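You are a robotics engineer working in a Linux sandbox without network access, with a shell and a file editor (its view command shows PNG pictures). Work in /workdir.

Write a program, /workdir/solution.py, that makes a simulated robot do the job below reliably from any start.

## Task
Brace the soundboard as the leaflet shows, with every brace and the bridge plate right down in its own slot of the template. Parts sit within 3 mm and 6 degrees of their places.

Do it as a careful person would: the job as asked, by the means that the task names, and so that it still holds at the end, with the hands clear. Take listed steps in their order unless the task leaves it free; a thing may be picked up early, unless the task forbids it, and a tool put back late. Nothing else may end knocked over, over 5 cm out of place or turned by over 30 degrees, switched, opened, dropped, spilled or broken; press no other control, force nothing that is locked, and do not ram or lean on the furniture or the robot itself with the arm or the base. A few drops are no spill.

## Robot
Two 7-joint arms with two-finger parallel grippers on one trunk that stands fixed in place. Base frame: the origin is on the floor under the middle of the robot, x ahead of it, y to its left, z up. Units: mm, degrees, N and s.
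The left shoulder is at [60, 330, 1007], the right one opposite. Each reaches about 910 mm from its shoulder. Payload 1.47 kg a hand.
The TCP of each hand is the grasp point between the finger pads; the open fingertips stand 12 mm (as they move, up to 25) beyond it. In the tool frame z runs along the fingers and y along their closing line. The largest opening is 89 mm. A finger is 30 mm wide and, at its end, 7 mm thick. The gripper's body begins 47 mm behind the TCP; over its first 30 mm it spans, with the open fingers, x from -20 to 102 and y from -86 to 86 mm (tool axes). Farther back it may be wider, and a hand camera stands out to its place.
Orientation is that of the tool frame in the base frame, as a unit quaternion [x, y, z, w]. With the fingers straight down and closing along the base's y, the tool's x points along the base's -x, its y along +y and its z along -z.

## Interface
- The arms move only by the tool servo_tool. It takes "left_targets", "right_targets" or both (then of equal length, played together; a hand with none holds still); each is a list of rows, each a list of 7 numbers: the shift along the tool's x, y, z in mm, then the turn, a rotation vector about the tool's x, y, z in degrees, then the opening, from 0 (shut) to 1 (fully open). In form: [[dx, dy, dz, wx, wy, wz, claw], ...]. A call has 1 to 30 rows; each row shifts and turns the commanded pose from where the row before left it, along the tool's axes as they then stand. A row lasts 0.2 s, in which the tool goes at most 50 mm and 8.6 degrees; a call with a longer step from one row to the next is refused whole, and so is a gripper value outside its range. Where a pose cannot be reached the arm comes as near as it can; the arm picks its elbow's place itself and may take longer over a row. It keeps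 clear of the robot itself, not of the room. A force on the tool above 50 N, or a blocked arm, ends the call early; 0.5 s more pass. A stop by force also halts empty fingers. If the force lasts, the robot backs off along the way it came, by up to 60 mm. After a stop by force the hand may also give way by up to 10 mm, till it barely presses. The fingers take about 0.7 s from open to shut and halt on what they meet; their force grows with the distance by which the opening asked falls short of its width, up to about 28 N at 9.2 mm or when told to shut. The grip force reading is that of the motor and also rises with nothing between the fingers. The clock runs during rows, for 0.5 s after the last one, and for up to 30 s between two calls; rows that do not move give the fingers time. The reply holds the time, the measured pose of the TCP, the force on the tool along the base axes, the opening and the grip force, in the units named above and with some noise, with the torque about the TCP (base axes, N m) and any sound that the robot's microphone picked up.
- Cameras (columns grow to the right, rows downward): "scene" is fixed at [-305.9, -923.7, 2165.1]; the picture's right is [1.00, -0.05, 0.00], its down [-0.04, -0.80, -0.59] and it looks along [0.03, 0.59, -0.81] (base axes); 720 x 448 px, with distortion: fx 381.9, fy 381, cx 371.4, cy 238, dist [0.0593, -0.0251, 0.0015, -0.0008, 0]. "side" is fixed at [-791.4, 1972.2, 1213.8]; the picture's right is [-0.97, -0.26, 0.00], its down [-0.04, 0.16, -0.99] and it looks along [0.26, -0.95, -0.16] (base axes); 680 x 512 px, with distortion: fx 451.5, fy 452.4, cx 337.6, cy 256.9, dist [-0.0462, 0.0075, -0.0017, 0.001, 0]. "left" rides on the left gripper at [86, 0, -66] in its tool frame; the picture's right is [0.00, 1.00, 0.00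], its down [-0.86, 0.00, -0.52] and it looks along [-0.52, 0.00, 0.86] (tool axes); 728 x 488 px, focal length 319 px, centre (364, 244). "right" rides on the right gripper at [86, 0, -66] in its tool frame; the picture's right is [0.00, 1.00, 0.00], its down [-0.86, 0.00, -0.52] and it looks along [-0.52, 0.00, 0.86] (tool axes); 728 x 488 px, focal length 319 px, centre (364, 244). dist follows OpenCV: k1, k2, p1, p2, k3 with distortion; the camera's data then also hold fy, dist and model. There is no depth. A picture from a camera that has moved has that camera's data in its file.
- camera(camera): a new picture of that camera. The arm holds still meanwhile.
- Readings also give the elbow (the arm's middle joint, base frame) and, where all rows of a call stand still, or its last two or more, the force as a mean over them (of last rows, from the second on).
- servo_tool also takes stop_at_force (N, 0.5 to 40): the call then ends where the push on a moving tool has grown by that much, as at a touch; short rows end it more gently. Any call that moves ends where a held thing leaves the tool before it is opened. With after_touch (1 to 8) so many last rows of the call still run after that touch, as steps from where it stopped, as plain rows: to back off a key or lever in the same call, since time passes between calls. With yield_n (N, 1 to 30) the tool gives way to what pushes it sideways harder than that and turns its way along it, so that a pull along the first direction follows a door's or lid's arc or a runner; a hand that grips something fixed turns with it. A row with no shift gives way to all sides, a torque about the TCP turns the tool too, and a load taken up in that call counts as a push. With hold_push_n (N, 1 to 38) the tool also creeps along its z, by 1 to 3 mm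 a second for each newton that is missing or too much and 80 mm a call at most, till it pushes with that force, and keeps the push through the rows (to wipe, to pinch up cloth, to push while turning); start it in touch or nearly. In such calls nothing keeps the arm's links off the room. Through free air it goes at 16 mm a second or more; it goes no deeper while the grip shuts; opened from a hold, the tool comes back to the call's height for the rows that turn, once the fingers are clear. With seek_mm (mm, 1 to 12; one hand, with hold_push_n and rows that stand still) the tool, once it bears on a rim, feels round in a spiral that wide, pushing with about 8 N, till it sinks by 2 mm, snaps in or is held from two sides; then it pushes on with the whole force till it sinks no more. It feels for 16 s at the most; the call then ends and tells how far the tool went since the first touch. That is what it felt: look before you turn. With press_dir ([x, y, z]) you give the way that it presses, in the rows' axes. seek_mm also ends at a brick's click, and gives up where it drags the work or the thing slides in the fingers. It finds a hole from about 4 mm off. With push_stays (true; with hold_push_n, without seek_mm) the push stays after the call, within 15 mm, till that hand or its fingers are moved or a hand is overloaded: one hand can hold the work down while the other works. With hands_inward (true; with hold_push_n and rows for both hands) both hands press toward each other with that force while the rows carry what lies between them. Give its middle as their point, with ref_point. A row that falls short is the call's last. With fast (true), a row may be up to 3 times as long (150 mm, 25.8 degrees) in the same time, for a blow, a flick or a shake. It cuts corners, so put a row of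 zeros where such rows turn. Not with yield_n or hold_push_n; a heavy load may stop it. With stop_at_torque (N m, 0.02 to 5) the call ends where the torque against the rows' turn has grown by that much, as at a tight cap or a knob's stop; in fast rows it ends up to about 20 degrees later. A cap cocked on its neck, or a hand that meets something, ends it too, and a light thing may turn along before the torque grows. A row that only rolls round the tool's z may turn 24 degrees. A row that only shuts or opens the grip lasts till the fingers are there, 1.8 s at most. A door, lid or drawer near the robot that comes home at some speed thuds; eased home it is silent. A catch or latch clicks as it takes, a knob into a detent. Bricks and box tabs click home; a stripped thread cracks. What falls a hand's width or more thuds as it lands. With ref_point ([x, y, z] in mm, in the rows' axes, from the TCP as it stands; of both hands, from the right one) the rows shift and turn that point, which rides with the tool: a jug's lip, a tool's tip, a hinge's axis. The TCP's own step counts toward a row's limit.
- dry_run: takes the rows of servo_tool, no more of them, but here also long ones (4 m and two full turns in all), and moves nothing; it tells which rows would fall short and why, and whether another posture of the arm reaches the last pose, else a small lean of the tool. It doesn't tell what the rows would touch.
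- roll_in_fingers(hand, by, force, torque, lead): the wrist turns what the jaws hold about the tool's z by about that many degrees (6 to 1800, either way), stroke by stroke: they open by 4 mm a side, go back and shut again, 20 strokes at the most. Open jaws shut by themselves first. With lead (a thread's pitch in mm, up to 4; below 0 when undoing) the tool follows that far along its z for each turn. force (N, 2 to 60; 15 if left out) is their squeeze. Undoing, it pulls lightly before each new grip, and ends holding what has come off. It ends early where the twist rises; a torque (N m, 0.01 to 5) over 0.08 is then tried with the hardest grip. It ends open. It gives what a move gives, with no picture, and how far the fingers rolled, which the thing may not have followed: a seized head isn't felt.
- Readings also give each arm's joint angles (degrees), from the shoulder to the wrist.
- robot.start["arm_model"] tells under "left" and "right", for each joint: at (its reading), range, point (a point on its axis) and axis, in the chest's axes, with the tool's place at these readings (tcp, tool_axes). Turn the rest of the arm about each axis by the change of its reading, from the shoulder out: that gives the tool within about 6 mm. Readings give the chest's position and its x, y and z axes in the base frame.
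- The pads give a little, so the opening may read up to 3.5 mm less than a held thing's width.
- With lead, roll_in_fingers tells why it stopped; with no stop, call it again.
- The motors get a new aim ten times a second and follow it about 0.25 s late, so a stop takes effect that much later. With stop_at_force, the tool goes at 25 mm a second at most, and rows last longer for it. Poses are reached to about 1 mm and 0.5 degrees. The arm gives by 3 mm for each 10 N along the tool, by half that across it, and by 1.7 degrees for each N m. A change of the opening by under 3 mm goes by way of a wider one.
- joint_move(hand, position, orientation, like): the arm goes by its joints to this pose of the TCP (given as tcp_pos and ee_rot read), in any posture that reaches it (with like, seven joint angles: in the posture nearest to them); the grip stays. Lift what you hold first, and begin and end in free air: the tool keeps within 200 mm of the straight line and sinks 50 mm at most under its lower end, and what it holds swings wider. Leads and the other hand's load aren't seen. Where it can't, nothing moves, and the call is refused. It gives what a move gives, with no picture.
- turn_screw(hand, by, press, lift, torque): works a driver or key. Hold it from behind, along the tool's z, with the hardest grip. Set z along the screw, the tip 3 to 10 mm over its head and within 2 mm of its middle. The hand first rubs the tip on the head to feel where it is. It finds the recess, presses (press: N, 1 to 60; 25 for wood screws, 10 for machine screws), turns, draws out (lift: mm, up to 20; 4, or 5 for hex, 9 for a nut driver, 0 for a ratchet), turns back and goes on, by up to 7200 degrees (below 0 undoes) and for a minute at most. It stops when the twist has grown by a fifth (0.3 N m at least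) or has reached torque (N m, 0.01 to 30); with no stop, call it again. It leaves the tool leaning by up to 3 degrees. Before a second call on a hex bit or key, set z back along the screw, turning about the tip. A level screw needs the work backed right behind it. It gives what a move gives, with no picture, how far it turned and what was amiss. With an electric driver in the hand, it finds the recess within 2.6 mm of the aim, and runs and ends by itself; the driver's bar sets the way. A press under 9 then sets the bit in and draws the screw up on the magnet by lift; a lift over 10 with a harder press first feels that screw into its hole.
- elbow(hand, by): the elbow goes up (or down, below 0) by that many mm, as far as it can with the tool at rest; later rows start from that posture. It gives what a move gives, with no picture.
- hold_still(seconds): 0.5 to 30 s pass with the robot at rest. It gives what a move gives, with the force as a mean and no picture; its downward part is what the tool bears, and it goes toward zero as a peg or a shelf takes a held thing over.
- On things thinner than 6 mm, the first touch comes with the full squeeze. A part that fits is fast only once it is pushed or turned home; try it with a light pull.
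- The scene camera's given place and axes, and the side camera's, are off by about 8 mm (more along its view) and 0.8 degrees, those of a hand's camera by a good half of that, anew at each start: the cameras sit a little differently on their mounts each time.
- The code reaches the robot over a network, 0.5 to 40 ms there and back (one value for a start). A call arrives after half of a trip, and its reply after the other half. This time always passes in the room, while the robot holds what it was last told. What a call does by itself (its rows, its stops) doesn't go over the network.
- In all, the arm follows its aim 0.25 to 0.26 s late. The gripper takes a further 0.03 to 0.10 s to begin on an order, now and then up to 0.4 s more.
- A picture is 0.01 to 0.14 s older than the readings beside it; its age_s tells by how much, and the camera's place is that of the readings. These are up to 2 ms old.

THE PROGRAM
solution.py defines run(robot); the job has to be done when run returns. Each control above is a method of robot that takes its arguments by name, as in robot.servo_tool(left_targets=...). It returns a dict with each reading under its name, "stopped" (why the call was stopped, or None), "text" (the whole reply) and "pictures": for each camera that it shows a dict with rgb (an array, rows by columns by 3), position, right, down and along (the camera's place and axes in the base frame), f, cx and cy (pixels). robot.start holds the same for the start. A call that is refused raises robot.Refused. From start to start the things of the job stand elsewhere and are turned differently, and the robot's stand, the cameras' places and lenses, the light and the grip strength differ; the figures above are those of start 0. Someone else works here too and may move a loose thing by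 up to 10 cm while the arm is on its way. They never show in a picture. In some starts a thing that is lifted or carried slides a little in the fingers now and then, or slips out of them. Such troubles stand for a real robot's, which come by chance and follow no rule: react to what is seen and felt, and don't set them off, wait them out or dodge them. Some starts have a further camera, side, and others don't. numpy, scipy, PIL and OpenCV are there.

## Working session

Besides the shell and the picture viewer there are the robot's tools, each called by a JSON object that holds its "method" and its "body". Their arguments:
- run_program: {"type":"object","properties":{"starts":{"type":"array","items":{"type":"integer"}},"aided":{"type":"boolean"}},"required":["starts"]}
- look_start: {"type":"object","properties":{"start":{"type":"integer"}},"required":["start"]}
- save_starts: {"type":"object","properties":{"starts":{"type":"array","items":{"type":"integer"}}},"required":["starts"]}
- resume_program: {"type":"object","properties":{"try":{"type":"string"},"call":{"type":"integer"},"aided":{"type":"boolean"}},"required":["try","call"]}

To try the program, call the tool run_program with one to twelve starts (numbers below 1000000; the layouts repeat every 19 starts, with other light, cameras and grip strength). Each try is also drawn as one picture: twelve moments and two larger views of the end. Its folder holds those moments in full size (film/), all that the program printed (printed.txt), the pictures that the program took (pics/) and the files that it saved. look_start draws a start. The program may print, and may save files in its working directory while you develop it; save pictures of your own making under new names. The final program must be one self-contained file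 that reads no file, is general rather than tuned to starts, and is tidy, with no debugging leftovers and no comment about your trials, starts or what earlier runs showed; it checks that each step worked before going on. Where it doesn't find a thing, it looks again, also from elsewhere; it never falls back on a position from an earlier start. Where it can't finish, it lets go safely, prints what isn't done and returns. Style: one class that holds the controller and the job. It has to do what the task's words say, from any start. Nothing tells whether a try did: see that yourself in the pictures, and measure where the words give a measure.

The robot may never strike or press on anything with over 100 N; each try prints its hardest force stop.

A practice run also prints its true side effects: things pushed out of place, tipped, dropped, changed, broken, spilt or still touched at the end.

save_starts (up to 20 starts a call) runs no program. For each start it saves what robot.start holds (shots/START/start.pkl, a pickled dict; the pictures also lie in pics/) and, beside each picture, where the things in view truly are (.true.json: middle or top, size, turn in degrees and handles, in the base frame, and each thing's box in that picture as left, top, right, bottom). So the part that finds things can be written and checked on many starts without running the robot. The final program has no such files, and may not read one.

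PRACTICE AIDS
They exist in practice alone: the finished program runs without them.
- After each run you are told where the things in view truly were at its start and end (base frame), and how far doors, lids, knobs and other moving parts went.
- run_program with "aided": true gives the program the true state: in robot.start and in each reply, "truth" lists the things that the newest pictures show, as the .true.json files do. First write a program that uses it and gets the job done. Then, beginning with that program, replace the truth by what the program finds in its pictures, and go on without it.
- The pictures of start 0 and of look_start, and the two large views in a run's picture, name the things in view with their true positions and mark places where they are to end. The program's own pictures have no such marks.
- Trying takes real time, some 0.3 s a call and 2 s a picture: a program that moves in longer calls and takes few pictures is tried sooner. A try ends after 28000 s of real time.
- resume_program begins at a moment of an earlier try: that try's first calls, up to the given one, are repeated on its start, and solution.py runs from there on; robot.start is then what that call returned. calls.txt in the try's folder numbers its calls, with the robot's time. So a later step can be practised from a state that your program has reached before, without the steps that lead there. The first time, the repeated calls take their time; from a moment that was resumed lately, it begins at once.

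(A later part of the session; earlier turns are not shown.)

```bash
cd /workdir; sed -n 520,960p solution.py
```

```text
            astray = "out of reach" in self.readings["text"] or norm(error[:3]) > 7 or norm(error[3:]) > 3
            self.aim[hand] = actual if astray else path[-1] @ twist(error * (0 if stopped else 0.35))
            if stopped or astray:
                return False
        return True

    def move(self, hand, *targets, opening=None, step=40.0, turn=8.0, **options):
        """Takes the tool through the targets; tells whether it got to the last one."""
        level = self.loaded(hand)
        if opening is not None:
            self.opening[hand] = opening
        self.parked.discard(hand)
        through = self.servo(hand, self.rows(hand, targets, step, turn, level), **options)
        return through

    def settle_arm(self, hand, target):
        """Takes the tool up and, by the joints, over a pose, into a posture with the elbow up.

        If the joints find no way there, the arm draws in and tries again.
        """
        goal = self.template[hand] @ at_least(target, SWING_HEIGHT)
        azimuth = self.azimuth(hand, goal)
        like = [-HANDS[hand] * azimuth, 25, -10, 90, 5, 65, HANDS[hand] * wrap(heading_of(goal) - azimuth)]
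        for radius in (np.inf, DRAWN_IN):
            here = self.tool(hand)
            out = self.from_shoulder(hand, here[:3, 3]) * (1, 1, 0)
            start = at_least(pose(out * min(0, radius / norm(out) - 1)) @ here, SWING_HEIGHT)
            if norm((start - here)[:3, 3]) > 5:
                self.move(hand, start, step=25)
            try:
                self.readings.update(self.robot.joint_move(
                    hand=hand, position=goal[:3, 3].tolist(), like=[float(angle) for angle in like],
                    orientation=Rotation.from_matrix(goal[:3, :3]).as_quat().tolist()))
            except self.robot.Refused:
                continue
            self.aim[hand] = self.measured(hand)
            return

    def set_fingers(self, hand, opening):
        self.opening[hand] = opening
        row = [0, 0, 0, 0, 0, 0, opening / FULL_OPENING]
        self.readings.update(self.robot.servo_tool(**{hand + "_targets": [row, row]}))

    def reachable(self, hand, *targets):
        """Tells whether the arm, from its present posture, can carry a part through the targets."""
        text = self.robot.dry_run(**{hand + "_targets": self.rows(hand, targets, 60, 25, True)[:30]})["text"]
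        return "fall short" not in text

    def park(self, hand):
        """Takes an arm up and aside, out of the other one's way."""
        if hand not in self.parked:
            aside = tool_pose(self.shoulder[hand] + (430, 280 * HANDS[hand], 10), 0)
            self.travel(hand, inv(self.template[hand]) @ aside)
            self.parked.add(hand)

    def use(self, hand):
        for other in HANDS:
            if other != hand:
                self.park(other)

    def travel(self, hand, target, opening=FULL_OPENING):
        """Takes the empty hand to a pose, clear above everything that lies on the bench."""
        for attempt in range(2):
            joints = np.abs(self.readings[hand + "_joint angles"])
            if attempt or joints[2] > 50 or joints[4] > 110:
                self.settle_arm(hand, target)
            stops = [at_least(end, 75) for end in (self.tool(hand), target) if end[2, 3] < 70]
            if self.move(hand, *stops, target, opening=opening):
                return True
        return False

    # ---- Seeing ----

    def view_of(self, hand, picture):
        """Prepares a picture of a hand camera: its pose, what the gripper hides, and its signals."""
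        rgb = (cv2.GaussianBlur(picture["rgb"].astype(np.float32), (0, 0), 0.6) + 1) * self.gains[hand]
        red, green, blue = cv2.split(rgb)
        white = np.percentile(rgb.max(2), 97)
        ratio = red / blue
        mat = (ratio < 0.78) & (blue > 0.3 * white)
        bench = np.median(ratio[mat]) if mat.sum() > 3000 else 0.6
        view = Record(hand=hand, rgb=rgb, f=picture["f"], centre=np.array([picture["cx"], picture["cy"]], float),
                      measured=self.measured(hand), camera=self.tool(hand) @ self.mount[hand],
                      pale=rgb.min(2) / white, warm=(red - bench * blue) / white * 1.5,
                      wood=ratio / bench - 1, tone=cv2.GaussianBlur(blue / green, (0, 0), 0.8),
                      purple=cv2.GaussianBlur(np.log(red * blue / green ** 2), (0, 0), 0.8))
        clear = np.zeros(red.shape, np.uint8)
        clear[5:450, 5:-5] = 1
        gap = self.readings[hand + "_gripper_width"]
        tip, half = fingertip(gap), gap / 2
        finger = [(half, tip), (half + 8, tip), (half + 15, tip - 18), (half + 16, tip - 45), (half, tip - 45)]
        linkage = [(half + 22, tip - 38), (half - 1, tip - 38), (8, -50), (62, -50)]
        for side, section in itertools.product((-1, 1), (finger, linkage)):
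            corners = [(x, side * y, z) for y, z in section for x in (-16, 16)]
            pixels = project(view, apply(inv(self.mount[hand]), corners))
            cv2.fillConvexPoly(clear, cv2.convexHull(pixels.astype(np.int32)), 0)
        view.clear = cv2.erode(clear, np.ones((9, 9))).astype(np.float32)
        return view

    def picture(self, hand):
        self.readings.update(self.robot.hold_still(seconds=0.5))
        self.readings.update(self.robot.camera(camera=hand))
        return self.view_of(hand, self.readings["pictures"][hand])

    def viewpoint(self, hand, spot, heading, distance, tilt=0, aside=0):
        """A tool pose that shows the spot in the clear part of the picture, leaning as far as reach demands."""
        tool = tool_pose((0, 0, 0), heading, tilt)
        tool[:3, 3] = spot - tool[:3, :3] @ apply(self.mount[hand], (aside, -0.22 * distance, distance))
        outward = bearing(self.from_shoulder(hand, spot))
        for lean in range(0, 55, 5):
            leaning = pose(spot, outward, -lean) @ inv(pose(spot, outward)) @ tool
            lowest = apply(leaning, [(x, y, 25) for x in (-15, 15) for y in (-50, 50)])[:, 2].min()
            leaning = raised(leaning, max(0, 40 - lowest))
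            if self.strain(hand, leaning)[0] < MAX_STRETCH - 10:
                break
        return leaning

    def look(self, hand, spot, heading, distance, tilt=0, aside=0):
        self.use(hand)
        self.travel(hand, self.viewpoint(hand, np.asarray(spot, float), heading, distance, tilt, aside))
        return self.picture(hand)

    def match_template(self, view):
        """The pose in the base frame at which the slot pattern matches a picture best."""
        xs, ys = np.arange(100, 1150, 2.0), np.arange(-700, 700, 2.0)
        to_camera = inv(view.measured @ self.mount[view.hand])
        best, found = 0, None
        for height in self.shoulder[view.hand][2] - np.arange(200, 320, 15):
            local = apply(to_camera, grid(xs, ys, height))
            plan = sample(view.pale, project(view, local), 0.4)
            plan -= cv2.GaussianBlur(plan, (0, 0), 5)
            for yaw in range(-21, 22, 3):
                pattern = np.zeros((241, 201), np.float32)
                for kind, x, y, turn in SLOTS:
                    draw_outline(pattern, kind, pose(yaw=yaw) @ pose((x, y, 0), turn), 0, 1)
                pattern -= cv2.GaussianBlur(pattern, (0, 0), 5)
                _, score, _, (u, v) = cv2.minMaxLoc(cv2.matchTemplate(plan, pattern, cv2.TM_CCORR_NORMED))
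                if score > best:
                    best, found = score, pose((xs[u + 100], ys[v + 120], height), yaw)
        return found

    def find_template(self):
        """Finds the template in the first pictures, or else from other places."""
        def views():
            for hand in HANDS:
                yield self.view_of(hand, self.robot.start["pictures"][hand])
            for hand, across in itertools.product(HANDS, (250, 450)):
                self.use(hand)
                self.move(hand, tool_pose(self.shoulder[hand] + (400, -across * HANDS[hand], 40), 0, 45))
                yield self.picture(hand)

        for view in views():
            guess = self.match_template(view)
            if guess is not None:
                fit = fit_edges([(slot_edges, "pale")], guess, [view], (15, 15, 15, 1, 1, 3), (8, 4, 2, 1.5))
                if fit.support > 0.6 and fit.count > 200:
                    self.template = {hand: pose(fit.pose[:3, 3], bearing(fit.pose[:2, 0])) for hand in HANDS}
                    return
        raise RuntimeError("the template was not found")

    def calibrate(self, hand):
        """Works out how a camera sits on its hand, its colour balance, and where the template lies for that arm."""
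        side, first, shots = HANDS[hand], self.template[hand], []

        def residuals(values):
            mount, template = CAMERA_MOUNT @ twist(values[:6]), first @ twist(values[6:])
            errors = [(project(view, apply(inv(view.measured @ mount) @ template, points)) - pixels).ravel()
                      for view, points, pixels in shots]
            return np.concatenate(errors + [values / (6, 6, 6, 0.6, 0.6, 0.6, 15, 15, 15, 0.1, 0.1, 2)])

        for x, y, heading, distance, tilt in ((-20, 20, -90 * side, 290, 0), (-30, 50 * side, -90 * side, 170, -12),
                                              (-20, 30 * side, 0, 220, 30), (-50, 50 * side, 0, 170, 0),
                                              (-30, 50 * side, 90 * side, 170, 0), (-20, 20, 90 * side, 250, 25)):
            view = self.look(hand, (x, y, 0), heading, distance, tilt)
            fit = fit_edges([(slot_edges, "pale")], np.eye(4), [view], (10, 10, 10, 1, 1, 1), (16, 8, 4, 2, 1))
            if fit.support > 0.6 and fit.count > 120:
                to_camera = inv(view.camera) @ fit.pose
                points = trace(view, view.pale, to_camera, slot_edges(inv(to_camera)[:3, 3], None), 1).points[::8]
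                shots.append((view, points, project(view, apply(to_camera, points))))
                result = least_squares(residuals, np.zeros(12), loss="soft_l1")
                self.mount[hand], self.template[hand] = CAMERA_MOUNT @ twist(result.x[:6]), first @ twist(result.x[6:])
        if len(shots) < 4:
            raise RuntimeError(f"the {hand} camera could not be calibrated")
        self.gains[hand] = np.float32(TEMPLATE_BROWN / np.median([self.template_colour(shot[0]) for shot in shots], 0))

    @staticmethod
    def template_colour(view):
        """The template's colour in a picture, relative to its green."""
        places = grid(np.arange(-110, 110, 4), np.arange(-200, 220, 4), TEMPLATE)
        pixels = project(view, apply(inv(view.camera), places))
        colours = sample(view.rgb, pixels)[sample(view.clear, pixels) > 0.99]
        return np.median(colours / colours[:, 1:2], 0)

    @staticmethod
    def plan_map(views, signal, xs, ys, heights):
        """What each view shows at each place of a plan, at each of the heights; masked where it is hidden."""
        layers = []
        for view, height in itertools.product(views, heights):
            local = apply(inv(view.camera), grid(xs, ys, height))
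            pixels = project(view, local)
            hidden = (sample(view.clear, pixels) < 0.99) | (local[..., 2] < 25)
            layers.append(np.ma.array(sample(getattr(view, signal), pixels), mask=hidden))
        return np.ma.stack(layers)

    @staticmethod
    def refine(kind, at, views, reach=3):
        """Fits a loose part to pictures, keeping its height and its slope."""
        vertical = np.abs(at[2, :3]) > 0.7
        freedom = np.r_[reach * ~vertical, 3 * vertical]
        return fit_edges(cues_for(kind, at), at, views, freedom, (reach, reach / 2, 1.5, 1))

    @staticmethod
    def read_notch(at, views, kinds):
        """Tells the two long braces and their ends apart by where the side face is broken; gives kind and pose."""
        scores = {}
        for kind, end in itertools.product(kinds, (1, -1)):
            contrasts, heights = [], (11, 13, 15) if kind == NOTCHED else (1, 3, 5)
            for view in views:
                to_camera = inv(view.camera) @ at
                eye = inv(to_camera)[:3, 3]
                if abs(eye[1]) < 0.2 * eye[2]:
                    continue
                points = [[(end * NOTCH_AT + u + k, np.sign(eye[1]) * 4.5, h) for h in heights for k in (-2, 0, 2)]
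                          for u in (-12, 0, 12)]
                pixels = project(view, apply(to_camera, points))
                if sample(view.clear, pixels).min() > 0.99:
                    before, middle, after = sample(view.rgb, pixels)
                    contrasts.append(min(norm(middle - other, axis=1).mean() for other in (before, after)))
            scores[kind, end] = np.mean(contrasts) if contrasts else 0
        kind, end = max(scores, key=scores.get)
        return kind, at @ pose(yaw=0 if end > 0 else 180)

    def list_loose(self, kind, seen, views=()):
        self.loose.append(Record(kind=kind, pose=squared(kind, seen), seen=seen, views=list(views)))

    def survey(self, hand):
        """Looks over the bench on a hand's side of the board and lists the parts there."""
        side = HANDS[hand]
        edge = BOARD_Y[side > 0]
        views = [self.look(hand, (10, edge + side * out, BENCH), heading * side, 320)
                 for out, heading in ((70, 90), (230, 90), (260, -90), (90, -90))]
        self.loose = [part for part in self.loose if side * (part.pose[1, 3] - edge) < 0]
        xs, ys = np.arange(BOARD_X[0] - 80.0, 380), edge + side * np.arange(3.0, 480)
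        places = grid(xs, ys, 0)[..., :2]
        level = self.plan_map(views, "wood", xs, ys, (BENCH + 1, BENCH + 7.5))
        mat = np.zeros(places.shape[:2], np.uint8)
        cv2.fillConvexPoly(mat, cv2.convexHull(cv2.findNonZero(opened((level.min(0) < 0.2).filled(False), 25))), 1)
        wood = (level.min(0) > 0.45).filled(False) & (cv2.erode(mat, np.ones((7, 7))) > 0)
        plate = ((self.plan_map(views, "purple", xs, ys, (REST + 3,)).mean(0) > PLATE_PURPLE)
                 & (self.plan_map(views, "wood", xs, ys, (REST + 3,)).min(0) > 0.45)).filled(False)
        for points in blobs(opened(plate, 9) & mat, places):
            if 2200 < len(points) < 4800:
                centre = points.mean(0)
                yaw = bearing(np.linalg.svd(points - centre, full_matrices=False)[2][0])
                guesses = [pose((*centre, REST), yaw + turn) @ pose((0, -2.5, 0)) for turn in (0, 180)]
                fit = max((self.refine(PLATE, guess, views, 6) for guess in guesses), key=lambda f: f.support)
                if fit.support > 0.45:
                    self.list_loose(PLATE, fit.pose, views)
        wood &= cv2.dilate(opened(wood, 23), np.ones((7, 7))) == 0
        for points in blobs(opened(wood, 3), places):
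            for centre, yaw, length in bars(points):
                kind = min((k for k in SIZES if k != PLATE), key=lambda k: abs(SIZES[k][0] - length))
                if abs(SIZES[kind][0] - length) > 12:
                    continue
                fit = self.refine(kind, pose((*centre, BENCH), yaw), views, 4)
                if kind in X_BRACES:
                    kind, fit.pose = self.read_notch(fit.pose, views, X_BRACES)
                if fit.support > 0.65:
                    self.list_loose(kind, fit.pose, views)

    def views_around(self, spot, distance):
        """Four pictures of a spot from four sides."""
        hand = "left" if apply(self.template["left"], spot)[1] > 0 else "right"
        return [self.look(hand, spot, heading, distance, aside=side * 0.3 * distance)
                for heading, side in ((90, 1), (90, -1), (-90, 1), (-90, -1))]

    def matter(self, kind, views, xs, ys, heights):
        """For each height and place of a plan, how well the views show a part's colour that no known part explains."""
        for view in views:
            tones = self.plan_map([view], "tone", np.arange(*BOARD_X, 8), np.arange(*BOARD_Y, 8), [0]).compressed()
            ground = np.median(tones) if len(tones) > 200 else 0
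            own = view.purple > PLATE_PURPLE if kind == PLATE else (view.pale > 0.52) & (view.tone > ground + 0.045)
            view.match = (own & (view.wood > 0.45)).astype(np.float32)
            view.unknown = np.ones_like(view.match)
            for part in self.loose + self.placed:
                corners = apply(inv(view.camera) @ part.pose, solid_edges(part.kind)[0])
                if PLATE not in (kind, part.kind) and corners[:, 2].min() > 25:
                    cv2.fillConvexPoly(view.unknown, cv2.convexHull(np.int32(project(view, corners).round())), 0)
            view.unknown = cv2.erode(view.unknown, np.ones((3, 3)))
        layers = []
        for height in heights:
            places = grid(xs, ys, height)
            votes, unknown = (self.plan_map(views, signal, xs, ys, [height]) for signal in ("match", "unknown"))
            free = ~on_board(places) | (height > (BOARD if kind == PLATE else TEMPLATE))
            free &= ~at_leaflet(places)
            for part in self.loose + self.placed:
                free &= distance_to(part, places) > 3
            agreed = votes.min(0) * np.minimum(1.5 * unknown.mean(0), 1) * np.clip((votes.count(0) - 1) / 2, 0, 1)
            layers.append(agreed.filled(0) * free)
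        return np.float32(layers)

    def rate(self, kind, views, middle, reach):
        """Fits a part to the pictures, starting from a pose of its middle; gives a merit and the part's pose."""
        length, width, height = SIZES[kind][:3]
        guess = middle @ pose((0, 0, -height / 2))
        fit = fit_edges(cues_for(kind, guess), guess, views, (5, 5, 5, 8, 4, 4), (reach, 3, 1.5, 1))
        axis = apply(fit.pose, [(length * share, 0, height / 2) for share in (0, -0.3, 0.3)])
        lowest = axis[0, 2] - np.abs(fit.pose[2, 1:3]) @ (width, height) / 2
        taken = any(np.median(distance_to(part, axis)) < 1.5 for part in self.loose + self.placed)
        possible = lowest > (BOARD if on_board(axis[0]) else BENCH) - 3 and not (taken or at_leaflet(axis[0]))
        askew = abs(np.sin(np.radians(2 * roll_of(fit.pose))))
        return possible * fit.support ** 2 * fit.count / length * (1 - 0.15 * askew), fit.pose

    def best_fit(self, kind, views, top):
        """The merit and pose of the best of the ways in which a part may lie with its upper side near a pose."""
        length, width, height = SIZES[kind][:3]
        fits = []
        for roll, (up, reach) in itertools.product((0, -40, 40) if kind == PLATE else range(0, 360, 45), FIT_STARTS):
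            half = (height if kind == PLATE else np.abs(pose(roll=roll)[2, 1:3]) @ (width, height)) / 2
            fits.append(self.rate(kind, views, raised(top, up - half) @ pose(roll=roll), reach))
        merit, at = max(fits, key=lambda fit: fit[0])
        if merit > 0.8 and kind != PLATE:
            shifts = np.linspace(-1, 1, 7) * min(21, length / 6)
            fits += [self.rate(kind, views, at @ pose((shift, 0, height / 2), roll=roll), 3)
                     for shift in shifts for roll in (0, 180)]
        return max(fits, key=lambda fit: fit[0])

    def locate(self, kind, views, spot):
        """The pose around a spot that the pictures' colours and edges bear out best for a part, or None."""
        length = SIZES[kind][0]
        xs, ys = (middle + np.arange(-150 - length / 2, 150 + length / 2, 2) for middle in spot[:2])
        heights = np.arange(BENCH + 3, 44, 2.5)
        matter = self.matter(kind, views, xs, ys, heights)
        layer, row, column = np.nonzero(matter > 0.3)
        points = np.c_[xs[column], ys[row], heights[layer]]
        best, found = 0.7, None
        for score, u, v, yaw in best_matches(cv2.GaussianBlur(matter.max(0), (0, 0), 1), kind, 8):
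            along, across, height = apply(inv(pose((xs[u], ys[v], 0), yaw)), points).T
            member = (np.abs(along) < 0.45 * length) & (np.abs(across) < SIZES[kind][1] / 2 + 4)
            if member.sum() < 20 or best > 1.2:
                continue
            slope, middle = np.polyfit(along[member], height[member], 1)
            top = pose((xs[u], ys[v], middle), yaw, -np.degrees(np.arctan(slope)))
            merit, at = self.best_fit(kind, views, top)
            if score * merit > best:
                best, found = score * merit, at
        return found

    def search(self, kind, spot):
        """Looks for a part that lies in any way near a spot, and lists it; tells whether it was found."""
        views = self.views_around(np.array([spot[0], spot[1], -5]), 230 + SIZES[kind][0] / 4)
        found, at = kind, self.locate(kind, views, spot)
        if at is None:
            return False
        if kind in X_BRACES:
            unknown = set(X_BRACES) - {part.kind for part in self.loose + self.placed} | {kind}
            found, at = self.read_notch(at, views, unknown)
        self.list_loose(found, at, views)
        return found == kind

    def search_everywhere(self, kind):
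        for hand in HANDS:
            self.survey(hand)
        spots = itertools.product((0, -330, 350, -170, 170, -470, 490), (-80, 80))
        if not (any(part.kind == kind for part in self.loose) or any(self.search(kind, (x, y)) for y, x in spots)):
            raise RuntimeError(f"no {kind} was found")

    @staticmethod
    def seated(kind, slot, views):
        """Tells whether the pictures show a part right down in its slot."""
        flat = kind == PLATE
        fit = fit_edges(cues_for(kind, slot), slot, views, (2, 2, 2, 0, 2, 2))
        ends = apply(inv(slot) @ fit.pose, [(SIZES[kind][0] * share, 0, 0) for share in (-0.5, 0.5)])
        shown = fit.support > (0.65 if flat else 0.8) and fit.count > 30
        centred = abs(ends[:, 0].mean()) < 4 and np.abs(ends[:, 1]).max() < 2
        return shown and centred and -3.5 < ends[:, 2].min() and ends[:, 2].max() < (4.2 if flat else 1.8)

    # ---- Planning ----

    @staticmethod
    def grips(part, quarters, offsets):
        """The ways to hold a part: the tool's pose in its frame, the width and depth of the hold, and a cost.

        On a brace that stands upright, the fingertips stay just clear of the template once it is seated.
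        On a plate that lies aslant, the tool may follow only a share of the slant, turned about the low edge.
        """
        kind, flat = part.kind, part.kind == PLATE
        frame, across, tall = underside(kind, quarters)
        slant = roll_of(part.pose) if flat and abs(roll_of(part.pose)) > 8 else 0
        edge = pose((0, -np.sign(slant) * across / 2, 0))
        for heading, offset, tilt, roll in itertools.product((0, 180), offsets, TILTS, {0, slant / 2, slant}):
            if kind == BRIDGING and quarters == 0 and abs(offset - NOTCH_AT) < 30:
                continue
            lowest = -PLATE_OVERREACH - 0.1 * abs(tilt) if flat else 1 if quarters % 2 else TEMPLATE + 1.5
            place = frame @ edge @ pose(roll=-roll) @ inv(edge) @ pose((offset, 0, 0), heading)
            cost = abs(tilt) * (0.4 if tall > 14 else 1) + abs(offset) * {PLATE: 1, BRIDGING: 0.3}.get(kind, 0.12)
            yield place @ tips_at(lowest, tilt, across), across, tall - lowest, cost + abs(slant - roll) + abs(roll) / 3

    def room(self, points, skip):
        """How far points are from the other parts and from the steps of the board."""
        others = [distance_to(part, points) for part in self.loose + self.placed if part is not skip]
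        return np.min(others + [distance_to_steps(points)], 0)

    def crowding(self, tool, opening, skip):
        """A cost for how near the fingers come to other things."""
        tip, half = fingertip(opening), opening / 2
        points = apply(tool, [(x, side * (half + y), tip - z) for x in (-15, -7, 0, 7, 15) for side in (-1, 1)
                              for y, z in FINGER_PROFILE])
        room = self.room(points, skip).min()
        return 12 * max(0, 3 - room) + 60 * (room < 0.5)

    def effort(self, hand, tool):
        """A cost for working at a pose; infinite where the arm can't."""
        stretches, rolls = zip(*(self.strain(hand, raised(tool, up)) for up in (0, 60)))
        if max(stretches) > MAX_STRETCH:
            return np.inf
        failures = sum(other == hand and norm(untwist(inv(tool) @ at)) < 15 for other, at in self.failed)
        return (max(0, max(stretches) - 612) * 0.5 + max(0, MIN_STRETCH - min(stretches)) * 0.3
                + max(0, rolls[0] - 140) * 0.5 + max(0, rolls[0] - 165) * 2 + 30 * failures)

    def transfers(self, part, quarters, goals, hands=tuple(HANDS), offsets=None):
        """The ways for one hand to take a part to one of the goals, the cheapest first."""
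        if offsets is None:
            limit = 22 if part.kind == PLATE else min(100, SIZES[part.kind][0] / 2 - 14)
            offsets = np.linspace(-limit, limit, 2 * int(limit // 9) + 1)
        jobs = []
        for (grip, width, depth, cost), hand in itertools.product(self.grips(part, quarters, offsets), hands):
            taking = self.effort(hand, part.pose @ grip)
            for goal in goals if taking < np.inf else ():
                swing = abs(wrap(heading_of(goal @ grip) - heading_of(part.pose @ grip)))
                total = cost + taking + self.effort(hand, goal @ grip) + 0.01 * swing
                if total < np.inf:
                    jobs.append(Record(part=part, hand=hand, grip=grip, width=width, depth=depth, goal=goal,
                                       cost=total))
        jobs = sorted(jobs, key=lambda job: job.cost)[:120]
        for job in jobs:
            lifts = job.depth - SIZES[PLATE][2] + np.array([0, TEMPLATE]) if part.kind == PLATE else (0, 0)
            for at, lift, gap in zip((part.pose, job.goal), lifts, (GRASP_GAP, RELEASE_GAP)):
                job.cost += self.crowding(raised(at @ job.grip, lift), job.width + gap, part)
        return sorted(jobs, key=lambda job: job.cost)
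```

```bash
cd /workdir; sed -n 960,1366p solution.py
```

```text
    def handovers(self, part, goals):
        """The ways for one hand to pick up a toppled brace and for the other to take it over a quarter turn on."""
        length, quarters = SIZES[part.kind][0], quarter_turns(part.kind, part.pose)
        up = 1 if quarters < 3 else -1
        middle = apply(inv(self.template["left"]), (self.shoulder["left"] + self.shoulder["right"]) / 2) + (460, 0, 0)
        place = (min(middle[0], LEAFLET_X - 10 - length / 2), middle[1], HANDOVER_HEIGHT)
        offsets = np.arange(21, min(length / 2, 70), 12)
        for (giver, taker), yaw, end in itertools.product(itertools.permutations(HANDS), (0, -25, 25), (1, -1)):
            yaw += 0 if up == HANDS[giver] else 180
            held = Record(kind=part.kind, pose=pose(place, yaw, roll=90 * quarters - 45 * up))
            firsts = self.transfers(part, quarters, [held.pose], [giver], end * offsets)
            seconds = self.transfers(held, (quarters - up) % 4, goals, [taker], -end * offsets) if firsts else []
            for first, second in itertools.product(firsts[:8], seconds[:8]):
                axis = [(0, 0, 15), (0, 0, -30)]
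                if np.min(end * (apply(first.grip, axis) - apply(second.grip, axis))[:, 0]) > 41:
                    yield first, second

    @staticmethod
    def relay_spots(kind, quarters=0):
        """Flat, free places to lay a part down on its way: the board's margin, or the still empty template."""
        spots = [((-175, -100, BOARD), 90)]
        if kind in X_BRACES:
            spots = [((-40, y, TEMPLATE), 0) for y in (-192, 215)]
        elif SIZES[kind][0] < 100:
            spots += [((-168, -35, BOARD), 90), ((-162, -35, BOARD), 55), ((-162, -35, BOARD), 125)]
        return [pose(at, yaw + turn) @ inv(underside(kind, quarters)[0]) for at, yaw in spots for turn in (0, 180)]

    def plans(self, part, goals):
        """The sequences of jobs that take a part toward the goals; one that is upside down first goes on its side."""
        quarters = quarter_turns(part.kind, part.pose)
        if quarters == 2:
            goals = self.relay_spots(part.kind, 1)
        return list(self.handovers(part, goals)) if quarters else [(job,) for job in self.transfers(part, 0, goals)[:1]]

    def choose(self, kind, slot):
        """The part to move next for a slot, and the jobs that bring it there or to a relay spot on the way.

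        A bridging brace that lies across the notched one's slot is first laid aside.
        """
        goals = [slot] if kind in (*X_BRACES, PLATE) else [slot, slot @ pose(yaw=180)]
        parts = [part for part in self.loose if part.kind == kind]
        parts = [part for part in parts if on_board(part.pose[:3, 3])] or parts
        covers = [part for part in self.loose if part.kind == BRIDGING and distance_to(part, (0, 0, 12)) < 12]
        if kind == NOTCHED and covers:
            parts, goals = covers, self.relay_spots(BRIDGING)
        options = [(sum(job.cost for job in jobs), jobs) for part in parts for jobs in self.plans(part, goals)]
        if min((cost for cost, _ in options), default=np.inf) > 45:
            for spot in self.relay_spots(kind):
                onward = self.transfers(Record(kind=kind, pose=spot), 0, goals)
                options += [(sum(job.cost for job in jobs) + onward[0].cost + 35, jobs)
                            for part in parts if onward for jobs in self.plans(part, [spot])]
            for part in parts:
                quarters = quarter_turns(part.kind, part.pose)
                spots = self.relay_spots(part.kind, quarters)
                if quarters and all(norm((spot - part.pose)[:2, 3]) > 40 for spot in spots):
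                    options += [(job.cost + 110, (job,)) for job in self.transfers(part, quarters, spots)[:1]]
        jobs = min(options, key=lambda option: option[0], default=(0, ()))[1]
        return jobs[0].part if jobs else next(iter(parts), None), jobs

    def awkwardness(self, part):
        """A cost for picking a part up where it lies."""
        jobs = self.transfers(part, quarter_turns(part.kind, part.pose), [part.pose])
        return jobs[0].cost if jobs else 300

    def touches(self, part):
        """The ways to put the shut fingertips on a part's top."""
        frame, _, tall = underside(part.kind, quarter_turns(part.kind, part.pose))
        along = bearing(part.pose[:2, 0])
        for hand, aside in itertools.product(HANDS, (0, -5, 5)):
            spot = apply(part.pose @ frame, (0, aside, tall))
            outward = bearing(self.from_shoulder(hand, spot))
            for heading, tilt in ((along, 0), (along + 180, 0), (outward, 15), (outward, 30)):
                tool = pose(spot, heading) @ tips_at(0, tilt, 0)
                cost = self.effort(hand, tool) + self.crowding(raised(tool, -2.5), 0, part) + tilt + abs(aside)
                yield Record(hand=hand, tool=tool, cost=cost)

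    def slides(self, part, touch):
        """The ways to drag a part over its support, each with a cost for the way and for picking it up after."""
        body, centre = apply(part.pose, solid_edges(part.kind)[0]), pose(part.pose[:3, 3])
        body[:, 2] = np.maximum(body[:, 2], body[:, 2].min() + 2.5)
        turns = (0, -40, 40) if SIZES[part.kind][0] < 100 else (0,)
        for direction, distance, turn in itertools.product(range(0, 360, 30), (20, 45, 80), turns):
            shift = apply(pose(yaw=direction), (distance, 0, 0))
            motions = [centre @ pose(share * shift, share * turn) @ inv(centre)
                       for share in np.linspace(0, 1, distance // 5 + 1)[1:]]
            hits = sum((self.room(apply(motion, body), part) < 0.2).sum() for motion in motions)
            cost = 2 * hits + 0.15 * (distance + abs(turn)) + self.effort(touch.hand, motions[-1] @ touch.tool)
            if cost < 100:
                ends = [Record(kind=part.kind, pose=motions[index] @ part.pose) for index in (-2, -1)]
                yield Record(motion=motions[-1], cost=cost + np.mean([self.awkwardness(end) for end in ends]))

    @staticmethod
    def behind(part, tool, direction):
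        """The tool drawn back against a direction till its shut fingertips can pass down beside a part."""
        tips = np.array([apply(raised(tool, z), (x, y, fingertip(0)))
                         for x in (-15, 0, 15) for y in (-7, 7) for z in range(-15, 16, 3)])
        shifts = np.outer(np.arange(4, 60, 2), -direction / norm(direction))
        return next((pose(shift) @ tool for shift in shifts if distance_to(part, tips + shift).min() > 2), tool)

    @staticmethod
    def route(job):
        """The tool's way from the part to above its goal; it keeps the part's ends away from the leaflet."""
        part, half = job.part, SIZES[job.part.kind][0] / 2
        gap = untwist(inv(job.goal) @ part.pose)
        if part.kind != PLATE and norm(gap[:2]) < 8 and abs(gap[5]) < 5:
            lifted = at_least(raised(part.pose, 3), TEMPLATE + 3)
            return [at @ job.grip for at in (lifted, at_least(job.goal, lifted[2, 3]))]
        start = at_least(raised(part.pose, 20), CARRY_HEIGHT + abs(part.pose[2, 0]) * half)
        back = pose((min(0, LEAFLET_X - half - abs(job.grip[0, 3]) - start[0, 3]), 0, 0)) @ start
        if in_air(part.pose):
            back = back @ pose(roll=roll_of(job.goal) - roll_of(back))
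        return [at @ job.grip for at in (start, back, at_least(job.goal, CARRY_HEIGHT))]

    def refuge(self, job):
        """Where a part is set down if its goal can't be reached: where it lay, or else on a relay spot."""
        if not in_air(job.part.pose):
            return job.part.pose
        spots = self.relay_spots(job.part.kind, quarter_turns(job.part.kind, job.goal))
        return min(spots, key=lambda spot: self.effort(job.hand, spot @ job.grip))

    # ---- Handling ----

    def holds(self, job):
        return -4 < self.readings[job.hand + "_gripper_width"] - job.width < 1.5

    def grasp(self, job, approach, opening):
        """Brings the open fingers over the part and shuts them; tells whether they hold it.

        On the plate they shut no farther than their full force needs, so that they can't snap it on edge.
        """
        hand, target = job.hand, job.part.pose @ job.grip
        self.move(hand, approach, opening=opening, step=8)
        down = False
        for force in (5, 12):
            if not down:
                self.move(hand, target, step=3, stop_at_force=force)
                down = norm(self.tool(hand)[:3, 3] - target[:3, 3]) < job.depth - 1.5
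        if down:
            self.set_fingers(hand, job.width - FULL_SQUEEZE if job.part.kind == PLATE else 0)
            x, _, z, _, pitch, _ = untwist(inv(target) @ self.tool(hand))
            if self.holds(job):
                job.grip = job.grip @ twist((x, 0, z, 0, pitch, 0))
                return True
            self.set_fingers(hand, opening)
        self.move(hand, approach, step=8)
        return False

    def take(self, job):
        """Checks that the way is in reach and that the part still lies where it was seen, then grips it."""
        hand, part = job.hand, job.part
        self.use(hand)
        hover = raised(part.pose @ job.grip, 60)
        way = [part.pose @ job.grip, *self.route(job), job.goal @ job.grip]
        if not (self.travel(hand, hover) and self.reachable(hand, *way)):
            self.settle_arm(hand, hover)
            if not (self.move(hand, hover) and self.reachable(hand, *way)):
                return False
        view = self.picture(hand)
        fresh = self.refine(part.kind, part.seen, [view])
        if fresh.support < 0.55 or fresh.count < 12:
            return False
        part.pose = squared(part.kind, self.refine(part.kind, fresh.pose, [view] + part.views).pose)
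        held = self.grasp(job, raised(part.pose @ job.grip, 24), job.width + GRASP_GAP)
        if not held and part.kind != PLATE and 0.26 < abs(part.seen[2, 2]) < 0.7:
            self.stand_up(job)
        return held

    def carry(self, job):
        """Lifts the part and brings it over its goal, or else over a refuge; tells whether it is still held.

        If the arm gets to neither, it sets the part down where it is.
        """
        hand, way = job.hand, self.route(job)
        self.move(hand, way[0], step=12)
        if self.holds(job) and in_air(job.part.pose) and not self.reachable(hand, *way[1:], job.goal @ job.grip):
            self.move(hand, way[1], step=22, turn=6)
            self.settle_arm(hand, way[-1])
            way[1] = self.tool(hand)
        if self.holds(job) and not self.move(hand, *way[1:], step=22, turn=6) and self.holds(job):
            self.failed.append((hand, job.part.pose @ job.grip))
            self.settle_arm(hand, way[-1])
            if not self.move(hand, way[-1], step=22, turn=6) and self.holds(job):
                job.goal = self.refuge(job)
                over = at_least(raised(job.goal, 20), CARRY_HEIGHT) @ job.grip
                if not self.move(hand, way[1], over, step=22, turn=6):
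                    self.let_go(hand)
        return self.holds(job)

    def hand_over(self, first, second):
        """Has the other hand take the part out of the one that holds it."""
        second.part.pose = self.tool(first.hand) @ inv(first.grip)
        target, opening = second.part.pose @ second.grip, second.width + 18
        self.travel(second.hand, target @ pose((0, 0, -80)), opening)
        if not (self.holds(first) and self.grasp(second, target @ pose((0, 0, -25)), opening)):
            self.move(second.hand, target @ pose((0, 0, -80)))
            self.park(second.hand)
            return False
        self.set_fingers(first.hand, first.width + 12)
        self.move(first.hand, self.tool(first.hand) @ pose((0, 0, -70)), step=15)
        self.park(first.hand)
        return True

    def press(self, job, offset, entry):
        """Lowers the part at an offset from its goal till it bears; gives the height at which it stays."""
        hand, target = job.hand, job.goal @ pose((*offset, 0)) @ job.grip
        height = self.tool(hand)[2, 3] - target[2, 3]
        lift = min(entry, height + 2)
        self.move(hand, raised(self.tool(hand), lift - height), raised(target, lift), raised(target, -3),
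                  step=1.2, stop_at_force=8)
        return self.tool(hand)[2, 3] - target[2, 3]

    def set_down(self, job, in_slot):
        """Lowers the part, feels for the way into its slot if it stays high, rubs it home and lets go."""
        hand, kind = job.hand, job.part.kind
        target, feel = job.goal @ job.grip, in_slot and kind != PLATE
        entry = min(22 if kind in (BRIDGING, PLATE) else 11, self.tool(hand)[2, 3] - target[2, 3])
        for stage in np.linspace(self.tool(hand)[2, 3] - target[2, 3], entry, 4)[1:]:
            self.move(hand, raised(target, stage), step=6, stop_at_force=8)
        best = np.zeros(2)
        lowest = height = self.press(job, best, entry)
        shifts = iter(probes(kind, height) if feel else ())
        while height > 1 and self.holds(job) and (shift := next(shifts, None)):
            height = self.press(job, best + shift, entry)
            if height < lowest - 1.2:
                best, lowest, shifts = best + shift, height, iter(probes(kind, height))
        if height > lowest + 0.5:
            height = self.press(job, best, entry)
        if feel and -0.2 < height < 3:
            self.move(hand, *[job.goal @ pose((best[0] + shift, best[1], height - 2)) @ job.grip
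                              for shift in (0, 1.5, -1.5, 0)], step=0.8)
        self.set_fingers(hand, job.width + RELEASE_GAP)
        self.move(hand, raised(self.tool(hand), 30), step=8)

    def touch_down(self, hand, touch, depth, force):
        """Lowers the shut fingertips onto a part, by at most the depth beyond where they should meet it."""
        self.use(hand)
        self.travel(hand, raised(touch, 45), 0)
        self.move(hand, raised(touch, 6), step=8, stop_at_force=15)
        self.move(hand, raised(touch, -depth), step=1.2, stop_at_force=force)

    def rub_home(self, job, start):
        """Pushes the plate along and down into its slot with the shut fingers; tells whether it is down."""
        hand = job.hand
        touch = pose(yaw=heading_of(job.grip)) @ tips_at(SIZES[PLATE][2], np.degrees(np.arcsin(job.grip[2, 0])), 0)
        self.touch_down(hand, start @ touch, 1.5, 10)
        shifts = ((0, 0), (1.5, 0), (0, 1.5), (-1.5, 0), (0, -1.5), (0, 0))
        self.move(hand, *[job.goal @ pose((*shift, -1.5)) @ touch for shift in shifts], step=1.2, turn=1)
        height = self.tool(hand)[2, 3] - (job.goal @ touch)[2, 3]
        self.move(hand, raised(self.tool(hand), 30), step=8)
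        return height < 1.5

    def stand_up(self, job):
        """Squeezes the upper half of a brace that leans half over, which brings it onto a narrow face."""
        hand, part = job.hand, job.part
        target = raised(part.pose @ pose((0, 0, -3 * np.sign(part.seen[2, 2]))) @ job.grip, 6.5)
        self.move(hand, raised(target, 20), opening=job.width + 2 * GRASP_GAP, step=8)
        self.move(hand, target, step=4, stop_at_force=5)
        self.set_fingers(hand, 0)
        self.set_fingers(hand, job.width + GRASP_GAP)
        self.move(hand, raised(self.tool(hand), 30), step=8)

    def drag_clear(self, part, needed):
        """Drags a part that is hard to get at to a better place nearby; gives that place, or None if it stays.

        A part that didn't follow the fingertips on its top is pushed from behind, and after that gripped as it lies.
        """
        others = [(hand, at) for hand, at in self.failed if distance_to(part, at[:3, 3]) > 30]
        bearable = np.inf if needed else self.awkwardness(part) + 30 * (len(self.failed) - len(others)) - 45
        touch = min(self.touches(part), key=lambda way: way.cost)
        if bearable < 0 or touch.cost == np.inf:
            return None
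        slide = min(self.slides(part, touch), key=lambda way: way.cost, default=None)
        earlier = sum(norm(part.pose[:2, 3] - spot) < 7 for spot in self.dragged) % 3
        self.dragged.append(part.pose[:2, 3])
        if slide is None or slide.cost > bearable or (earlier == 2 and not needed):
            return None
        self.failed = others
        spot = (slide.motion @ part.pose)[:3, 3]
        start = self.behind(part, touch.tool, spot - part.pose[:3, 3]) if earlier == 1 else touch.tool
        self.touch_down(touch.hand, start, 25, 4)
        pressed = raised(self.tool(touch.hand), -3 if start is touch.tool else 0.7)
        self.move(touch.hand, pressed, slide.motion @ pressed, step=4, turn=3, stop_at_force=20)
        self.move(touch.hand, raised(self.tool(touch.hand), 30), step=8)
        return spot

    def inspect(self, hand, kind, slot):
        """Looks from two sides whether a part is right down in its slot; one that only lies there is listed loose."""
        along = bearing(slot[:2, 0])
        heading = min((along, along + 180), key=lambda h: abs(wrap(h - heading_of(self.tool(hand)))))
        distance = 130 + 0.3 * SIZES[kind][0]
        views = [self.look(hand, slot[:3, 3], heading, distance, aside=side * 0.3 * distance) for side in (-1, 1)]
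        if self.seated(kind, slot, views):
            return "seated"
        guess = raised(slot, 3)
        fit = fit_edges(cues_for(kind, guess), guess, views, (3, 3, 3, 0, 2, 3), (5, 3, 1.5, 1))
        if fit.support < (0.7 if kind == PLATE else 0.9) or fit.count < 30 or fit.pose[2, 3] < -2:
            return "missing"
        self.list_loose(kind, fit.pose, views)
        return "loose"

    def let_go(self, hand):
        """Sets down whatever the hand holds, right where it is."""
        if self.loaded(hand):
            here = self.tool(hand)
            self.move(hand, raised(here, BENCH + 25 - here[2, 3]), step=3, stop_at_force=5)
            self.set_fingers(hand, self.readings[hand + "_gripper_width"] + 10)
            self.move(hand, raised(self.tool(hand), 40), step=8)

    # ---- The job ----

    def attempt(self, jobs, slot):
        """Carries out a plan. Gives the job with which it ended, and the pose in which it left the part."""
        job = jobs[0]
        gap = untwist(inv(slot) @ job.part.pose)
        if job.part.kind == PLATE and norm(gap[:2]) < 8 and gap[2] < 7 and norm(gap[3:]) < 10:
            job.goal = slot
            return job, slot if self.rub_home(job, job.part.pose) else None
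        if not self.take(job):
            self.failed.append((job.hand, job.part.pose @ job.grip))
            return job, None
        held = self.carry(job)
        if held and len(jobs) > 1 and job.goal is not job.part.pose:
            if self.hand_over(*jobs):
                job = jobs[1]
            else:
                self.failed.append((jobs[1].hand, jobs[1].part.pose @ jobs[1].grip))
                job.part.pose, job.goal = job.goal, job.part.pose
            held = self.carry(job)
        if not held:
            return job, None
        in_slot = norm(job.goal[:3, 3] - slot[:3, 3]) < 1
        self.set_down(job, in_slot)
        if in_slot and job.part.kind == PLATE and not self.rub_home(job, slot):
            return job, None
        return job, job.goal

    def fill(self, kind, slot):
        """Brings a part a step nearer to its slot, and seeks it anew if it isn't where it should be then."""
        part, jobs = self.choose(kind, slot)
        self.loose = [other for other in self.loose if other is not part]
        elsewhere = part is not None and part.kind == kind and norm((part.pose - slot)[:2, 3]) > 8
        spot = self.drag_clear(part, not jobs) if elsewhere else None
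        if jobs and spot is None:
            job, left_at = self.attempt(jobs, slot)
            kind, spot = part.kind, (self.tool(job.hand) @ inv(job.grip))[:3, 3]
            if left_at is not None and norm((left_at - slot)[:3, 3]) > 1:
                self.list_loose(kind, left_at)
                return
            state = "missing" if left_at is None else self.inspect(job.hand, kind, slot)
            if state == "seated":
                self.placed.append(Record(kind=kind, pose=slot, hand=job.hand))
            if state != "missing":
                return
        if spot is None or not self.search(kind, spot):
            self.search_everywhere(kind)

    def review(self):
        """Looks over the whole board and strikes off the parts that are not down in their slots.

        While there are loose parts, one of them may hide a short placed part; that one then stays listed.
        """
        views = self.views_around(np.array([0.0, 15, 0]), 270)
        for part in [part for part in self.placed if not self.seated(part.kind, part.pose, views)]:
            state = self.inspect(part.hand, part.kind, part.pose)
            if state != "seated":
                self.placed = [other for other in self.placed if other is not part]
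            lost = state == "missing" and not self.search(part.kind, part.pose[:3, 3])
            if lost and self.loose and part.kind not in X_BRACES:
                self.placed.append(part)

    def open_slots(self):
        return [index for index, (_, x, y, _) in enumerate(SLOTS)
                if not any(np.allclose(part.pose[:2, 3], (x, y)) for part in self.placed)]

    def fill_slots(self):
        """Works on the first open slot till a look over the whole board shows none."""
        tries = collections.Counter()
        while self.open_slots():
            index = self.open_slots()[0]
            kind, x, y, yaw = SLOTS[index]
            tries[index] += 1
            if tries[index] > MAX_TRIES:
                raise RuntimeError(f"the {kind} could not be set")
            self.fill(kind, pose((x, y, 0), yaw))
            if not self.open_slots() or (index in self.open_slots() and tries[index] % 3 == 0):
                self.review()

    def run(self):
        try:
            self.find_template()
            for hand in ("right", "left"):
                self.calibrate(hand)
                self.survey(hand)
            self.fill_slots()
        except (RuntimeError, self.robot.Refused) as trouble:
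            print("Stopped:", trouble)
            for hand in HANDS:
                self.let_go(hand)
        for hand in HANDS:
            self.park(hand)
        missing = [SLOTS[index][0] for index in self.open_slots()]
        print("Not set: " + ", ".join(missing) if missing else "All the parts are down in their slots.")


def run(robot):
    Bracer(robot).run()
```

```bash
cd /workdir; mkdir -p v; cat > mont.py <<'EOF'
import sys,glob,os,cv2,numpy as np
d=sys.argv[1]; out=sys.argv[2]; cols=int(sys.argv[3]); sc=float(sys.argv[4]); names=sys.argv[5:]
ims=[]
for n in names:
    f=glob.glob(f'{d}/pics/{n}_*.png')[0]
    im=cv2.resize(cv2.imread(f),None,fx=sc,fy=sc,interpolation=cv2.INTER_AREA)
    cv2.putText(im,os.path.basename(f),(5,16),0,0.5,(0,0,255),1); ims.append(im)
while len(ims)%cols: ims.append(np.zeros_like(ims[0]))
cv2.imwrite(out,np.vstack([np.hstack(ims[i:i+cols]) for i in range(0,len(ims),cols)]))
EOF
for s in 3000 3001 3002 3003 3005 3006 3007 3008 3009 3010 3011; do echo $s; ls runs/035_start$s/pics | grep png | sed 's/_left.png/L/;s/_right.png/R/' | tail -n +24 | tr '\n' ' '; echo; done
python3 mont.py runs/035_start3004 v/a3004.png 2 1 496 500 503 506
python3 mont.py runs/035_start3004 v/b3004.png 4 0.55 304 313 316 319 326 335 338 341 349 373 390 406
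```

```text
3000
076L 081L 093R 096R 100R 103R 108R 124R 127R 132R 149R 152R 157R 178R 181R 187L 204L 207L 211L 226L 229L 235R 252R 256R 260R 278R 282R 287L 304L 307L 313R 328R 331R 335R 354R 357R 362R 377R 381R 385R 399R 403R 406R 409R 412R 415R 419L 423L 426L 429L 
3001
075L 080L 099L 102L 108R 125R 129R 133R 156R 159R 165L 182L 185L 189L 206L 209L 215R 230R 233R 238R 257R 261R 265R 280R 283R 287R 302R 306R 310R 326R 329R 333R 349R 352R 356R 372R 375R 379R 382R 385R 388R 392L 395L 400R 403R 
3002
075L 080L 098L 101L 108R 127R 130R 135R 157R 160R 166L 183L 186L 190L 207L 210L 215L 231L 234L 241R 257R 260R 266L 281L 284L 288L 304L 307L 313R 328R 331R 335R 350R 353R 357R 372R 375R 380L 383L 386L 389L 393L 396L 
3003
076L 081L 099L 102L 108R 126R 130R 134R 157R 160R 166L 181L 185L 189L 204L 208L 212L 229L 232L 238R 253R 256R 262L 278L 281L 287R 304L 320L 323L 330R 337R 340R 343R 347R 351R 367R 370R 374R 389R 392R 396R 412R 415R 419L 422L 426L 429L 433L 436L 439L 442L 
3005
076L 081L 100L 103L 109R 128R 131R 136R 158R 161R 167L 184L 187L 191L 208L 211L 216L 231L 234L 240R 249R 252R 255R 258R 263R 292L 295L 300L 316L 319L 323L 339L 342L 346L 362L 365L 371R 391R 394R 398R 414R 417R 421R 437R 440R 444L 447L 451L 454L 458L 461L 
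3006
075L 080L 099L 102L 108R 127R 130R 135R 157R 160R 167L 182L 186L 190L 207L 210L 215R 232R 235R 240R 256R 259R 265L 283L 286L 292R 309R 312R 316R 337R 340R 344R 360R 363R 367R 396R 400R 403R 406R 409R 412R 416L 419L 423L 426L 429L 432L 
3007
075L 080L 098L 101L 107R 125R 129R 133R 156R 159R 165L 182L 185L 189L 205L 208L 214R 230R 233R 238R 254R 257R 261R 271L 274L 278L 281L 285L 303L 306L 311R 327R 330R 334R 352R 356R 360R 376R 379R 383R 399R 402R 406R 421R 424R 427R 430R 433R 436R 440L 444L 
3008
076L 081L 098L 102L 108R 126R 130R 134R 157R 160R 166L 181L 185L 189L 207L 210L 215R 233R 236R 241R 257R 262R 268L 285L 288L 294R 311L 326L 329L 335R 356R 359R 363R 378R 381R 385R 400R 403R 406R 409R 412R 415R 420L 423L 426L 429L 432L 435L 
3009
076L 081L 099L 102L 107L 126L 129L 135R 157R 160R 166L 183L 186L 190L 221L 224L 230R 246R 249R 253R 270R 273R 278L 295L 298L 302L 318L 321L 327R 343R 346R 350R 366R 369R 373R 389R 392R 396L 399L 403L 407L 410L 413L 
3010
076L 081L 115L 118L 123L 138L 142L 148R 164R 167R 171R 193R 196R 201L 218L 221L 225L 242L 245L 250R 266R 269R 273R 293R 296R 300R 316R 319R 323R 338R 342R 346R 361R 364R 368R 383R 386R 390R 405R 408R 411R 414R 417R 420R 
3011
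075L 080L 090L 093L 097L 100L 105L 138L 141L 147R 164R 192R 195R 201L 217L 220L 226R 246R 249R 255L 270L 273L 277L 294L 297L 304R 319R 324R 328R 354R 357R 362L 382L 385L 390R 407L 422L 425L 430R 445R 448R 452R 466R 469R 474R 489R 492R 496L 499L 503L 506L 509L 512L 
```

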